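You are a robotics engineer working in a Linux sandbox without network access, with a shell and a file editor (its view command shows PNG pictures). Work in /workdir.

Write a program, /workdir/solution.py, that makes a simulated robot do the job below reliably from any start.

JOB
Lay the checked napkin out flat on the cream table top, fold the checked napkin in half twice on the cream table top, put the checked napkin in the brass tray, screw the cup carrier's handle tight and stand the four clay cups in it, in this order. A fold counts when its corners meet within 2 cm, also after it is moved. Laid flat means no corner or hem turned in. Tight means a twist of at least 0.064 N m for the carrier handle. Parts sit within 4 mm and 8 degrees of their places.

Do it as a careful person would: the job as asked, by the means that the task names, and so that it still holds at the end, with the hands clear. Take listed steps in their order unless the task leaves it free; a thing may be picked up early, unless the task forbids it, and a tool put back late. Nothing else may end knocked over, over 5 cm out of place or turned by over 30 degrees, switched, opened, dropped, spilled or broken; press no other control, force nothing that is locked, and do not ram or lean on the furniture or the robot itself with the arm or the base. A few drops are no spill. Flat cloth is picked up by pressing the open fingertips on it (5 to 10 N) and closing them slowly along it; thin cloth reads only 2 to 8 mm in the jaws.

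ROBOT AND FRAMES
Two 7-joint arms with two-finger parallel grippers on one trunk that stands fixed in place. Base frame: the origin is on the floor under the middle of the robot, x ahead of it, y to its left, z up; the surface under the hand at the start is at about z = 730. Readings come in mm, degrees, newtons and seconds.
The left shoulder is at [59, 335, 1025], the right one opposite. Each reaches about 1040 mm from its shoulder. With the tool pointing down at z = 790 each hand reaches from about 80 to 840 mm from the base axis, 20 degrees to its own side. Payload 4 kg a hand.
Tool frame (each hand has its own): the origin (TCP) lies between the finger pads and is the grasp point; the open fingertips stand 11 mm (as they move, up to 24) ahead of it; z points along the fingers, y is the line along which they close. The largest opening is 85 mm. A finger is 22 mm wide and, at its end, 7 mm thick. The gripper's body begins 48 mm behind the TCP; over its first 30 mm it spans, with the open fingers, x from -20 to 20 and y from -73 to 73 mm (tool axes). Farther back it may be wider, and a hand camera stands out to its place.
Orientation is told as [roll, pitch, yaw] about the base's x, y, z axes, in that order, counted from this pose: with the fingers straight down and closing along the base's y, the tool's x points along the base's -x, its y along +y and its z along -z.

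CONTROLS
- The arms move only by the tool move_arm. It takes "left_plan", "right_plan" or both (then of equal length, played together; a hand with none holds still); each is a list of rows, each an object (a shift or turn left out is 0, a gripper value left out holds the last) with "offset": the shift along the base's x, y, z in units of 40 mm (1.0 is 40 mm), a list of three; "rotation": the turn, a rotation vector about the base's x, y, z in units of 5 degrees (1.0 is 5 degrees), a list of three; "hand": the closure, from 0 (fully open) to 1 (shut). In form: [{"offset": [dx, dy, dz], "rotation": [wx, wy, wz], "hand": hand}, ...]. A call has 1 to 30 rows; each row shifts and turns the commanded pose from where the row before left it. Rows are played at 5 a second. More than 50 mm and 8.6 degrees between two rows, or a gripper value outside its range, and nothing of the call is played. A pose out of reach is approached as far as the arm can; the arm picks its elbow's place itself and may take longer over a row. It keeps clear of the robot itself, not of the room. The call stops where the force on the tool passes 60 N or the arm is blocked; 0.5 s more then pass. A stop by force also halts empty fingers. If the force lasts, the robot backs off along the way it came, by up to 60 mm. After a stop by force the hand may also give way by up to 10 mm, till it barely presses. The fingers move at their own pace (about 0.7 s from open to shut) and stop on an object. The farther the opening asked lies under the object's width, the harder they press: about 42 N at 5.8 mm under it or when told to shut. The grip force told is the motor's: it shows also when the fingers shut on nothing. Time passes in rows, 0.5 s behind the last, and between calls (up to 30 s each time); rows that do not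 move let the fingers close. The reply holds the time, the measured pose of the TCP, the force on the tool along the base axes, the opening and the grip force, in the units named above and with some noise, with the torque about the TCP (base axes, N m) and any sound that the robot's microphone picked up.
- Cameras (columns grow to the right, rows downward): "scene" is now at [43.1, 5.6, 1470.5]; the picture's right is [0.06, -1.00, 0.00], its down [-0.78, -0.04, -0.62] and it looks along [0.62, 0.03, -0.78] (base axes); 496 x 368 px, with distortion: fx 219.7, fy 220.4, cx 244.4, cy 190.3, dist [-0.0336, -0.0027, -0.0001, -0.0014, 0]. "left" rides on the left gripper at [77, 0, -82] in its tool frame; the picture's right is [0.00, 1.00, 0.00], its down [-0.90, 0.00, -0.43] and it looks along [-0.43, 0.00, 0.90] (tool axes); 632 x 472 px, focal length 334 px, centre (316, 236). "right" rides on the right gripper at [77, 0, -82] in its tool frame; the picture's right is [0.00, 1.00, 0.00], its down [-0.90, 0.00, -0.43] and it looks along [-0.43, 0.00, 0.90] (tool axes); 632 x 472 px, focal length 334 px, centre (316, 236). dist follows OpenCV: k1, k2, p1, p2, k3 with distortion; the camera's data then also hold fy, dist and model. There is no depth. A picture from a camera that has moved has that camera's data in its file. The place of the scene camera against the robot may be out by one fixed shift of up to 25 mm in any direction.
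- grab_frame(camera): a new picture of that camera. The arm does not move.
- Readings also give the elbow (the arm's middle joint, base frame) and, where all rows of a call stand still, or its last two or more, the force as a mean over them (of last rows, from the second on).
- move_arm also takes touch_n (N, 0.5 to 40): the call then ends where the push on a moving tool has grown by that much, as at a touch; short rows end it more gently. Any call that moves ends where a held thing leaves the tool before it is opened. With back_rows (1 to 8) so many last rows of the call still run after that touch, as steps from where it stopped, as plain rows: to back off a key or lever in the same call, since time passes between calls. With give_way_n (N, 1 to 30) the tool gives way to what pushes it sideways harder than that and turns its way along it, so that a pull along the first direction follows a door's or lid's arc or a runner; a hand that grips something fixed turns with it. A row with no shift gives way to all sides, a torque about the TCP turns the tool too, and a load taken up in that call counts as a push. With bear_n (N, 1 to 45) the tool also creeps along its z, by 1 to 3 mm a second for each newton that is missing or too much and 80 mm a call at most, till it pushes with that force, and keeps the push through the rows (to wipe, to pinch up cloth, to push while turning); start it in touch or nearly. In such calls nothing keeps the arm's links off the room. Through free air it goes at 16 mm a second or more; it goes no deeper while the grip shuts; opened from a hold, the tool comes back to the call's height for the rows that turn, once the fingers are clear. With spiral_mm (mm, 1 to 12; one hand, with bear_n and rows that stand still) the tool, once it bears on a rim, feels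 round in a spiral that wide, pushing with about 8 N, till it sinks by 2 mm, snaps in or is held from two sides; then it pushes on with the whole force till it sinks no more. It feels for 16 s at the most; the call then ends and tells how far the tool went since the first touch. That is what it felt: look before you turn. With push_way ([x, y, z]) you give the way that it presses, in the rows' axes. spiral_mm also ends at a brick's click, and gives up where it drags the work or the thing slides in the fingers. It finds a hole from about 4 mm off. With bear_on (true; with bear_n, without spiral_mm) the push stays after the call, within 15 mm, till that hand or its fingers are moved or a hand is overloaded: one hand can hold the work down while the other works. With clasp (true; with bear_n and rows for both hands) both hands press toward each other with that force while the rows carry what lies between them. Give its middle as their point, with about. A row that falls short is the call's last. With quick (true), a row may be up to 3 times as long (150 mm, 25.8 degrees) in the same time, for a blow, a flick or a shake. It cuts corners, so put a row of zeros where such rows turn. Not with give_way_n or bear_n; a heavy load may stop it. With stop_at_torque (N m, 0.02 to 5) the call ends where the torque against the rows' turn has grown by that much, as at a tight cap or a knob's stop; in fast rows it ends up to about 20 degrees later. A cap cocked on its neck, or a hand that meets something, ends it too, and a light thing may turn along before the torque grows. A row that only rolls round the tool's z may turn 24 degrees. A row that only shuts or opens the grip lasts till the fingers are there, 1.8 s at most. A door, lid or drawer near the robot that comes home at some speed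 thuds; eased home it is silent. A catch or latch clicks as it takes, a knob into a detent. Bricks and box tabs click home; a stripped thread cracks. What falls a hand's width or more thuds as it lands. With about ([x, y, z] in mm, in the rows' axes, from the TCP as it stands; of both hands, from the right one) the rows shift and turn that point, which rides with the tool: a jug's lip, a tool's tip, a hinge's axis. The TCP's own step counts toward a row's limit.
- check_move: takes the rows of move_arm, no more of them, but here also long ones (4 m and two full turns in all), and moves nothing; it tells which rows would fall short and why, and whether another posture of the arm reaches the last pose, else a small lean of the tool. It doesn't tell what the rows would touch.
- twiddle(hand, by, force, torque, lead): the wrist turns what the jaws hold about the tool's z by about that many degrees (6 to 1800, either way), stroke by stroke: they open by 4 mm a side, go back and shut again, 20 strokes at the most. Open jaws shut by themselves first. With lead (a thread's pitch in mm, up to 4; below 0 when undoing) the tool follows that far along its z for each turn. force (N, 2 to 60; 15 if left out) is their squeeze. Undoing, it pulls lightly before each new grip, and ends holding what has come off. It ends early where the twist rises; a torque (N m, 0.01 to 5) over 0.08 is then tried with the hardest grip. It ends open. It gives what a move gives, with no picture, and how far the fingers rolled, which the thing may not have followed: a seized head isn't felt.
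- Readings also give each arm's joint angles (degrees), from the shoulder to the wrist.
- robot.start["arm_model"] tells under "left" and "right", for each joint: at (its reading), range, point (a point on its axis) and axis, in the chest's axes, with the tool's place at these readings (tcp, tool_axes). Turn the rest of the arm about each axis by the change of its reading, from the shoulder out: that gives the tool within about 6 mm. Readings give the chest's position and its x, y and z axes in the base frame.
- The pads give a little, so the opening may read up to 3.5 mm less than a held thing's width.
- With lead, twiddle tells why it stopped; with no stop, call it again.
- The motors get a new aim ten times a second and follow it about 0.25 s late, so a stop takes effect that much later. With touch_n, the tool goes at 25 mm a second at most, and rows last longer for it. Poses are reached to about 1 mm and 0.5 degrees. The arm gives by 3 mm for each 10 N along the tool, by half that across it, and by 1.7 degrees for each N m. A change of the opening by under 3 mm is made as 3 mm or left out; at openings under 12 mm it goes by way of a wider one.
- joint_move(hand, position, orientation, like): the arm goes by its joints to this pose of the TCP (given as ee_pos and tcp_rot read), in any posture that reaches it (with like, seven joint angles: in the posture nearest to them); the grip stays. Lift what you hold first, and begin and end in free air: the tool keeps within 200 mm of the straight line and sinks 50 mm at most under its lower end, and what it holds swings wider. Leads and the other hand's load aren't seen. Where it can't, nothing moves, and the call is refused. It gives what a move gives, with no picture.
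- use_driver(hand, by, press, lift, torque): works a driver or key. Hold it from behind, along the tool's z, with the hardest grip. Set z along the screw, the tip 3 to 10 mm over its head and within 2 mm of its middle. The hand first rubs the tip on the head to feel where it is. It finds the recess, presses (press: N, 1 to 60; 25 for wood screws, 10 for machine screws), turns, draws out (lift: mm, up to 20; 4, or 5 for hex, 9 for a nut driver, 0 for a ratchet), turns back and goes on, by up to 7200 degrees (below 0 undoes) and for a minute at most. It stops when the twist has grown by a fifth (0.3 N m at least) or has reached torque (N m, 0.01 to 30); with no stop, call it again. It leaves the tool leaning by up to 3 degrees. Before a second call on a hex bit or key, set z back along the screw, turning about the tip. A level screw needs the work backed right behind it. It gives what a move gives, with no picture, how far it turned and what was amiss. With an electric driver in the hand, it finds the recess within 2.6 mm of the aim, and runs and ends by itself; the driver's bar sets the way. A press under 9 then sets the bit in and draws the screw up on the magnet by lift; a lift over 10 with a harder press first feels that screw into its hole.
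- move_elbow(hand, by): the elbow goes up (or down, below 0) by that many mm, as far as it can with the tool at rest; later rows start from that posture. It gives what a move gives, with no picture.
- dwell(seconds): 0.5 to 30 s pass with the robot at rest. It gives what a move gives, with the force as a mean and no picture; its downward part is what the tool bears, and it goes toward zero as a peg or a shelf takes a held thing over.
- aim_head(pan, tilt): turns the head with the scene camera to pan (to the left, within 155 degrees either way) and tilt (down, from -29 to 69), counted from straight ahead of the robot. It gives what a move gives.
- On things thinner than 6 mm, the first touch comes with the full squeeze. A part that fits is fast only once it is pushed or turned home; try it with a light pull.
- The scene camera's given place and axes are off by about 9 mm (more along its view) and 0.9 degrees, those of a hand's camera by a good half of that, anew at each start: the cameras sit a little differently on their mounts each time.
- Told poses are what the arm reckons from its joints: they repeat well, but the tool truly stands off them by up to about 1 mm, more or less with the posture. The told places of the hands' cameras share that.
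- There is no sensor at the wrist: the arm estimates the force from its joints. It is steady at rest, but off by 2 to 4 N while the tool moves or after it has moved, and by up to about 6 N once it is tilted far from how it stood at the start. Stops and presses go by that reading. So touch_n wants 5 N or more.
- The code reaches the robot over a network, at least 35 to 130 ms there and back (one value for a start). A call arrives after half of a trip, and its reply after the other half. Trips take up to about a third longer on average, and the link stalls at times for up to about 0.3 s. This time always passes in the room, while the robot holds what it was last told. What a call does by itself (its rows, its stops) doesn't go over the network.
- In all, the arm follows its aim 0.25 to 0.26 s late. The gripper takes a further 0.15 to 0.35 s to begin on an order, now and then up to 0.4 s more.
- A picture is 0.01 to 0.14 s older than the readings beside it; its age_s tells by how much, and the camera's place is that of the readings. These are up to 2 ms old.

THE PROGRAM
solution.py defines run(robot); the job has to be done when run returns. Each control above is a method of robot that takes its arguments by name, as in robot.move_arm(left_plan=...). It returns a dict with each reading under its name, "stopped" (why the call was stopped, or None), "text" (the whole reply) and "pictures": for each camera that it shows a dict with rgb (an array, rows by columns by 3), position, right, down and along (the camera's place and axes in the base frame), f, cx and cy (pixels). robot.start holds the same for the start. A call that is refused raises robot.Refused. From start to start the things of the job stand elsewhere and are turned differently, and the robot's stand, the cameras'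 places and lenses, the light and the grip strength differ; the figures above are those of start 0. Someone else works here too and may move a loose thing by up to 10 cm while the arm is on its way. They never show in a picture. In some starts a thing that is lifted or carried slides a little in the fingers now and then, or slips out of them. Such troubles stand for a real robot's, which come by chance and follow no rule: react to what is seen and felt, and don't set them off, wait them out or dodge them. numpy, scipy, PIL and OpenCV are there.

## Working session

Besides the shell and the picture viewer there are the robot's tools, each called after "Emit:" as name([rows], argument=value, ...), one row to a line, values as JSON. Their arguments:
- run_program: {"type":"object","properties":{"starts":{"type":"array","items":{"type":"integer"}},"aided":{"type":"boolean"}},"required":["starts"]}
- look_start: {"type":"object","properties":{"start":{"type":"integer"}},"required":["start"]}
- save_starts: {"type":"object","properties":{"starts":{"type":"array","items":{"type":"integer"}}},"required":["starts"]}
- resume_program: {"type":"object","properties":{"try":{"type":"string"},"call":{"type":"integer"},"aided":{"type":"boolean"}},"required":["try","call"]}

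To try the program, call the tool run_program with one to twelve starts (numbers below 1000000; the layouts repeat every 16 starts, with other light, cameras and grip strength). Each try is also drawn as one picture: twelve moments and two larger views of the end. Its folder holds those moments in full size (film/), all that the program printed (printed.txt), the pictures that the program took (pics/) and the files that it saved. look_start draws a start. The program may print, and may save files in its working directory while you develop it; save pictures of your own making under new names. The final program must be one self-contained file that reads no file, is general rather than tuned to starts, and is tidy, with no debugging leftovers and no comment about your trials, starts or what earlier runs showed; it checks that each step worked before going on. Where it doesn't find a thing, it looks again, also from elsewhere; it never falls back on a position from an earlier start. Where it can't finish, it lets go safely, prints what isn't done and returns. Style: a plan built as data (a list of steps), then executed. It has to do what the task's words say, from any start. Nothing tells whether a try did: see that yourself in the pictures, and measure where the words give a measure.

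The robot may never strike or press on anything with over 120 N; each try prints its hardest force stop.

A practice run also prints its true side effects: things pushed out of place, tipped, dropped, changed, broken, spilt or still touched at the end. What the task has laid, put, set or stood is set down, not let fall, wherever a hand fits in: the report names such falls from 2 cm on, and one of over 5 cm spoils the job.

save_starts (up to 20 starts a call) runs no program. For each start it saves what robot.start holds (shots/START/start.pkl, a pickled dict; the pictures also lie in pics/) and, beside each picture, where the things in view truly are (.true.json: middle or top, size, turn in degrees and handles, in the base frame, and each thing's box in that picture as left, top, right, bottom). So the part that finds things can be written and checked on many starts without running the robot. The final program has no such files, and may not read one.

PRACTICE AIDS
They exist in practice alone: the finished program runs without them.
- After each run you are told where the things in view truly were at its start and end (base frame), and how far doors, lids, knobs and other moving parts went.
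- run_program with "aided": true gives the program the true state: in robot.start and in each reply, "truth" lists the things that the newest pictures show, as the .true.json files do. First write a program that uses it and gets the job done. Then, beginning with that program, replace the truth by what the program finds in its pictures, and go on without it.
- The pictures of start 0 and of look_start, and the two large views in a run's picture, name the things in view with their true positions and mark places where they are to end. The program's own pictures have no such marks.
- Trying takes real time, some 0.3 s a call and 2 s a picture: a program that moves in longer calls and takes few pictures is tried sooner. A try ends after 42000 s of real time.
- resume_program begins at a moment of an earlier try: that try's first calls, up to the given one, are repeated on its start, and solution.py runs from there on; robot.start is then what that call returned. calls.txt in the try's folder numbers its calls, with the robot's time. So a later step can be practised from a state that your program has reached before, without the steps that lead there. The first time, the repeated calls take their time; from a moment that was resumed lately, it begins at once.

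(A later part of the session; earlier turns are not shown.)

```bash
cd /workdir; wc -l src/*.py; ls runs | tail -12
```

```text
   289 src/carrier.py
   154 src/cell.py
   323 src/cloth.py
    76 src/dev.py
    39 src/dev2.py
    33 src/devcar.py
    41 src/devjob.py
    46 src/devrun.py
    17 src/exp.py
    15 src/exp2.py
     8 src/exp3.py
    55 src/exp4.py
    17 src/exp5.py
   443 src/find.py
    81 src/job.py
   251 src/motion.py
   113 src/sight.py
  2001 total
063_start1
064_start1
065_start1
066_start1
067_start1
068_start1
069_start202
069_start217
070_start300
070_start307
070_start312
070_start325
```

```bash
cd /workdir; cat src/cloth.py
```

```text
from cell import *

# --- The napkin ---
CORNER_OPENING, HEM_SPAN, BUNDLE_SPAN, TAUT_DIAGONAL = 30.0, 295.0, 330.0, 462.0
FOLD_OPENING, FOLD_INSET = 38.0, 9.0
PRESS_CREEP = 1.5       # a hand that presses on the table gives way outward
PINCH_FORCE, SMOOTH_FORCE, FIRM_GRIP = 7.0, 4.0, 24.0
LEAST_CLOTH, STIFF_RIDGE, MOST_CLOTH = 0.5, 5.0, 16.0
AWAY, TOWARD = 1, -1
# Ways to lay a hem: where it ends (x from the table's middle), and the path as (mm before the end, height, speed).
HEM_LAYS = {AWAY: (35, [(380, 350, 240), (380, 170, 200), (120, 60, 200), (0, 5, 140)]),
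            TOWARD: (-277, [(430, 350, 240), (430, 325, 100), (260, 250, 200), (60, 60, 200), (0, 4, 120)])}


@dataclass(frozen=True)
class Hold:
    """Two hands on one cloth: how far apart they are, and their yaws counted from the line right to left."""
    span: float
    yaws: tuple

    def poses(self, middle, line=90.0, width=None):
        return {side: reachable(side, Pose(middle + sign * self.span / 2 * heading(line), line + yaw, width=width))
                for side, sign, yaw in zip((LEFT, RIGHT), (1, -1), self.yaws)}

    def path(self, end, lead, points, line=90.0):
        return [Leg(self.poses(end - back * lead + height * UP, line), speed) for back, height, speed in points]


def both(rows):
    return {"left_plan": rows, "right_plan": rows}


def lane(cell):
    """The y of the napkin's middle at which it keeps clear of what stands on the left."""
    limits = [cell.table[1] - 115, cell.handle[1] - 255, cell.carrier[0][1] - 310] + [cup[1] - 230 for cup in cell.cups]
    return max(min(limits), cell.table[1] - 220)


def see_napkin(cell, near=None, height=490):
    """Finds the napkin, at first looking from that high over the point or over the napkin's lane."""
    def whole(look):
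        napkin = find_napkin(look, cell.table, near[2] + 2)
        return napkin if napkin and napkin.whole else None

    near = at_height([cell.table[0] - 100, lane(cell)], TABLE_Z) if near is None else near
    cell.napkin = cell.search("the napkin", whole, RIGHT, near, height, {LEFT: cell.resting(LEFT)})
    cell.note_standing(cell.last_look)
    return cell.napkin


def press_on(cell, poses, force, height=3.0, aim=None):
    """Presses these hands' fingertips on the napkin, if it still lies where it was seen last. If there is
    an aim, each hand first looks from close by, and aim(side, look) tells where its fingertips go."""
    def over(mm):
        return {side: pose.but(tip=at_height(pose.tip, TABLE_Z + mm)) for side, pose in poses.items()}

    rig, before = cell.rig, cell.last_look
    cell.travel({side: reachable(side, pose) for side, pose in over(60).items()})
    for side in (RIGHT, LEFT) if aim else (RIGHT,):
        if has_moved("red", before, cell.look(side), over(1)[side].tip):
            raise Trouble("the napkin has been moved")
        if aim:
            poses = {**poses, side: poses[side].but(tip=aim(side, cell.last_look))}
    rig.reach(Leg(over(20), speed=140), Leg(over(height), speed=140))
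    rig.call("move_arm", bear_n=force, **both([{}] * 4))
    return poses


def pinch(cell, poses, height=3.0, aim=None):
    poses = press_on(cell, poses, PINCH_FORCE, height, aim)
    cell.rig.call("move_arm", **both([{"hand": 1.0}]))
    firm_up(cell.rig)
    if not holds(cell.rig):
        raise Trouble("the napkin is not in both hands")
    return poses


def firm_up(rig):
    """Jaws that stopped on the cloth before it gave way hold it weakly, so they ease off and shut again."""
    for _ in range(2):
        weak = [side for side in (LEFT, RIGHT) if has_cloth(rig, side) and rig.reading[f"{side}_grasp_force"] < FIRM_GRIP]
        if weak:
            rig.call("move_arm", **{f"{side}_plan": [{"hand": closure(rig.width(side) + 3.5)}, {"hand": 1.0}] for side in weak})


def has_cloth(rig, side):
    return LEAST_CLOTH < rig.width(side) < MOST_CLOTH


def holds(rig):
    return has_cloth(rig, LEFT) and has_cloth(rig, RIGHT)


def corner_grips(cell, side, corner, turn, opening=CORNER_OPENING):
    """The poses to pinch the corner if the hand is to turn by that much afterwards, each after its worth."""
    grips = []
    for flip, slant, lean in product((0, 180), (0, 25, -25), (0, 12, -12, 24, -24)):
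        yaw = azimuth(corner.inward) + flip + slant
        with suppress(Trouble):
            pose = Pose(corner.tip + (opening / 2 + 2) * corner.inward, yaw, lean * heading(yaw), opening)
            pose = reachable(side, pose, heading(yaw))
            roll = (yaw - arm_azimuth(side, pose)) % 360
            room = min(cell.clearance(pose, opening), 12)
            if room > 2 and 15 < roll < 345 and 30 < roll + turn < 330:
                grips.append(((room - 12) / 6 - abs(slant) / 100 - abs(lean) / 100 - abs(roll + turn - 180) / 600, pose))
    return grips


def choose_corners(cell, napkin, last_lead, shunned, opening):
    """The poses to pinch the two corners that look most like the ends of a hem, and the way to lay that hem."""
    choices = []
    for left, right in permutations(napkin.corners(), 2):
        turn = wrap(90 - azimuth(left.tip - right.tip))
        outward = (left.tip + right.tip) / 2 - napkin.middle
        lead = AWAY if outward @ np.cross(left.tip - right.tip, UP) > 0 else TOWARD
        worth = pair_score(left, right) + (0.7 * (lead != last_lead) if napkin.spread < 0.85
                                           else 0.5 * (lead == AWAY) + 2 * (abs(turn) < 45))
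        worth -= 0.7 * sum(apart(corner.tip, spot) < 40 for corner in (left, right) for spot in shunned) ** 2
        if apart(left.tip, right.tip) > 170 and abs(turn) < 100:
            choices.append((worth, left, right, lead, turn))
    best, chosen = -np.inf, None
    for worth, left, right, lead, turn in sorted(choices, key=lambda choice: -choice[0]):
        if worth < best:
            break
        for first, second in product(corner_grips(cell, LEFT, left, turn, opening),
                                     corner_grips(cell, RIGHT, right, turn, opening)):
            poses = {LEFT: first[1], RIGHT: second[1]}
            if worth + first[0] + second[0] > best and hands_apart(poses) > 30:
                best, chosen = worth + first[0] + second[0], (poses, lead)
    if not chosen:
        raise Trouble("no two corners of the napkin can be taken")
    return chosen


def lay_hem(cell, poses, lead):
    """Lifts the pinched corners, draws the cloth taut between them and lays it down behind them."""
    rig = cell.rig
    between = poses[LEFT].tip - poses[RIGHT].tip
    hold = Hold(np.linalg.norm(between) - 15, tuple(poses[side].yaw - azimuth(between) for side in (LEFT, RIGHT)))
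    x, points = HEM_LAYS[lead]
    end = at_height([cell.table[0] + x, lane(cell)], TABLE_Z)
    lifted = at_height([cell.table[0] - 170, lane(cell)], TABLE_Z + 340)
    middle = poses[RIGHT].tip + between / 2
    rig.reach(Leg(hold.poses(middle + [-20, -25, 150], azimuth(between)), speed=200), Leg(hold.poses(lifted)))
    if hold.span < HEM_SPAN - 15:
        wide = replace(hold, span=BUNDLE_SPAN if cell.napkin.spread < 0.3 else HEM_SPAN)
        taut = rig.move(Leg(wide.poses(lifted), speed=18), touch_n=5)
        hold = replace(hold, span=apart(rig.pose(LEFT).tip, rig.pose(RIGHT).tip) - 8) if taut else wide
    elif hold.span < HEM_SPAN + 15:
        hold = replace(hold, span=HEM_SPAN)
    if not holds(rig):
        raise Trouble("the napkin has slipped out of a hand")
    rig.reach(*hold.path(end, lead * heading(0), points))
    rig.call("move_arm", bear_n=SMOOTH_FORCE, **{
        f"{side}_plan": [{}, {}, {"offset": [0, sign * 7 / 40, 0], "hand": closure(CORNER_OPENING)}, {}, {}]
        for side, sign in ((LEFT, 1), (RIGHT, -1))})
    rig.reach(Leg({side: rig.pose(side).shifted(50 * UP) for side in (LEFT, RIGHT)}))


def is_open(napkin):
    """Whether no more than wrinkles are left."""
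    return napkin.spread > 0.9 and side_lengths(napkin.quadrangle()).min() > NAPKIN_SIDE - 26 and napkin.blunt().max() < 11


def is_flat(napkin):
    return (napkin.spread > 0.935 and side_lengths(napkin.quadrangle()).min() > NAPKIN_SIDE - 19
            and napkin.blunt().max() < 9)


def smooth(cell):
    """Strokes the corners of the napkin's shorter diagonal outward, till it is flat and square."""
    rig = cell.rig
    for _ in range(4):
        corners = cell.napkin.four_corners()
        diagonals = [apart(corners[index].tip, corners[index + 2].tip) for index in (0, 1)]
        ends = dict(zip((RIGHT, LEFT), corners[np.argmin(diagonals)::2]))
        grips = {side: corner_grips(cell, side, corner, 0) for side, corner in ends.items()}
        if not is_open(cell.napkin) or not all(grips.values()) or (is_flat(cell.napkin) and np.ptp(diagonals) < 4):
            return
        press_on(cell, {side: max(grips[side], key=lambda grip: grip[0])[1].shifted(12 * ends[side].inward)
                        for side in ends}, SMOOTH_FORCE)
        stroke = 3 + 0.42 * (max(*diagonals, TAUT_DIAGONAL) - min(diagonals))
        rig.call("move_arm", bear_n=SMOOTH_FORCE, **{
            f"{side}_plan": [{"offset": (-stroke * corner.inward / 40).tolist()}, {}] for side, corner in ends.items()})
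        rig.reach(Leg({side: rig.pose(side).shifted(50 * UP) for side in ends}))
        see_napkin(cell)


def put_down(cell, side):
    """Lets go with the other hand, and lays out what hangs from this one."""
    rig, other = cell.rig, RIGHT if side == LEFT else LEFT
    if rig.pose(side).tip[2] > TABLE_Z + 40:
        spot = at_height([cell.table[0], lane(cell) + (100 if side == LEFT else -60)], TABLE_Z + 10)
        rig.move(Leg({other: rig.pose(other).but(width=30)}, rows=4))
        rig.move(Leg({other: cell.resting(other), side: reachable(side, Pose(spot + [-250, 0, 250], 180))}),
                 Leg({side: reachable(side, Pose(spot, 180))}, speed=180))


def drop_hold(cell):
    """Lets go of the napkin, low over the table."""
    for side in (LEFT, RIGHT):
        if has_cloth(cell.rig, side):
            put_down(cell, side)
    cell.rig.move(Leg({side: cell.rig.pose(side).but(width=32) for side in (LEFT, RIGHT)}, rows=4))


def lay_flat(cell, lays=8):
    """Lays one hem after the other and smooths the napkin till it is flat. Spots where laying did not
    help are shunned, and after a miss the jaws take in more cloth."""
    lead, shunned, opening = TOWARD, [], CORNER_OPENING
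    see_napkin(cell)
    smooth(cell)
    for _ in range(lays):
        before = cell.napkin
        if is_flat(before):
            return
        poses, way = choose_corners(cell, before, lead, shunned, opening)
        try:
            pinch(cell, poses)
            lay_hem(cell, poses, way)
            lead, shunned, opening = way, [cell.rig.pose(side).tip for side in poses], CORNER_OPENING
        except Trouble as trouble:
            print(f"Taking the napkin again: {trouble}.")
            shunned += [pose.tip for side, pose in poses.items() if not has_cloth(cell.rig, side)]
            opening = FOLD_OPENING
            drop_hold(cell)
        shunned = shunned if see_napkin(cell).spread < before.spread + 0.1 else []
        smooth(cell)
    if not is_flat(cell.napkin):
        raise Trouble("the napkin does not lie flat")


def drape(cell, yaws, end, lead, line, hang, drag, nudge):
    """Lifts the pinched line of the cloth till both sides hang, and lays it at the end with them trailing."""
    rig = cell.rig
    left, right = rig.pose(LEFT).tip, rig.pose(RIGHT).tip
    hold = Hold(apart(left, right) - 1, yaws)
    rig.reach(Leg(hold.poses(at_height((left + right) / 2, TABLE_Z + 160), azimuth(left - right)), speed=200))
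    if not holds(rig):
        raise Trouble("the napkin has slipped out of a hand")
    points = [(hang + drag, hang + 30, 240), (hang + drag, hang, 100), (0.75 * hang, 0.72 * hang, 200), (45, 30, 200), (0, 7, 110)]
    rig.reach(*hold.path(end, lead, points, line), Leg(hold.poses(end + 7 * UP, line, 22), rows=2),
              Leg(hold.poses(end + 7 * UP, line), rows=2), *hold.path(end, lead, [(-nudge, 8, 50), (-nudge - 3, 60, 240)], line))


def pinch_middle(cell, yaws, allowances):
    """Pinches the line that halves the cloth between its near and far edge, left and right by the allowances
    beyond it. Where a lower layer shows at the right edge, the nearer of the two layers' middles counts."""
    def aim(side, look):
        index, outward = (0, across) if side == LEFT else (1, -across)
        edge, along = find_edge(look, ends[index], outward)
        stripe = edge - beyond * ahead
        middle = to_stripe(look, stripe - 15 * outward, ahead, 9)
        if cell.folds and side == RIGHT:
            middle = min(to_stripe(look, stripe - 28 * outward, ahead, 9), to_stripe(look, stripe - 2.5 * outward, along, 1))
        return edge + (middle + allowances[index] - PRESS_CREEP) * ahead - FOLD_INSET * outward

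    corners = cell.napkin.quadrangle()
    beyond = wider_margin(cell.last_look, corners) * STRIPE_OFF_MIDDLE
    ends = [cloth_middle(cell.last_look, corners, inset) for inset in (17, -17)]
    across = unit(ends[0] - ends[1])
    ahead = np.cross(across, UP)
    hold = Hold(apart(*ends) + 2 * (17 - FOLD_INSET), yaws)
    pinch(cell, hold.poses((ends[0] + ends[1]) / 2, azimuth(across), FOLD_OPENING), aim=aim)


def is_folded(napkin, folds):
    """Whether the outline is that of the napkin after so many folds."""
    sides = side_lengths(napkin.box())[:2] - np.array([2 / folds, 1]) * NAPKIN_SIDE / 2
    return np.abs(sides).max() < 20 and napkin.spread > 0.85 / 2 ** folds


def check_fold(cell, folds, near, height):
    if not is_folded(see_napkin(cell, near, height), folds):
        raise Trouble("its edges do not meet")
    cell.folds = folds


def fold_first(cell):
    """Lifts the middle line, turns it to point ahead and lays the doubled napkin toward the left,
    with a narrow margin of the lower layer left bare."""
    pinch_middle(cell, (180, 180), (7.7, 0.7))
    end = at_height([cell.table[0] - 123, lane(cell) + 105], TABLE_Z)
    drape(cell, (180, 180), end, heading(90), 0, 165, 70, 18)
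    check_fold(cell, 1, end - [0, 83, 0], 490)


def fold_second(cell):
    """Lifts the strip's middle, by the crease and by both layers' hems, and lays it down away from the robot."""
    pinch_middle(cell, (180, 0), (0, 0.5))
    if cell.rig.width(RIGHT) > STIFF_RIDGE:
        cell.rig.call("move_arm", bear_n=SMOOTH_FORCE, **both([{}, {"hand": closure(FOLD_OPENING)}, {}]))
        raise Trouble("a stiff ridge keeps the jaws off the lower layer")
    end = at_height([cell.table[0] - 60, lane(cell) + 70], TABLE_Z)
    drape(cell, (180, 0), end, heading(0), 90, 165, 70, 18)
    check_fold(cell, 2, end - [83, 0, 0], 340)


def fetch_tray(cell):
    """Draws the tray up to where both hands reach over it."""
    slide_tray(cell, cell.tray[0], lambda tray: (at_height([630, lane(cell) - 165], TABLE_Z), 0.0))


def put_in_tray(cell):
    """Carries the folded napkin by its crease."""
    _, right, left, _ = see_napkin(cell, cell.napkin.middle, 340).quadrangle()
    across = unit(left - right)
    hold, line = Hold(apart(left, right) - 28, (180, 0)), azimuth(across)
    poses = hold.poses((left + right) / 2 + across + 4 * heading(line + 90), line, 30)
    pinch(cell, {side: reachable(side, pose.but(lean=16 * heading(line + 90)), heading(line))
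                 for side, pose in poses.items()}, 6)
    middle, yaw = cell.tray
    drape(cell, hold.yaws, middle + 70 * heading(yaw) + TRAY_FLOOR * UP, heading(yaw), yaw + 90, 160, 70, 10)
    check_fold(cell, 2, middle + TRAY_FLOOR * UP, 340)
    cell.folded_away = True


def napkin_needs(cell):
    """The action that the napkin calls for as it lies now."""
    if cell.folds and is_folded(see_napkin(cell), cell.folds):
        return fold_second if cell.folds == 1 else fetch_tray
    cell.folds = 0
    return park_tray
```

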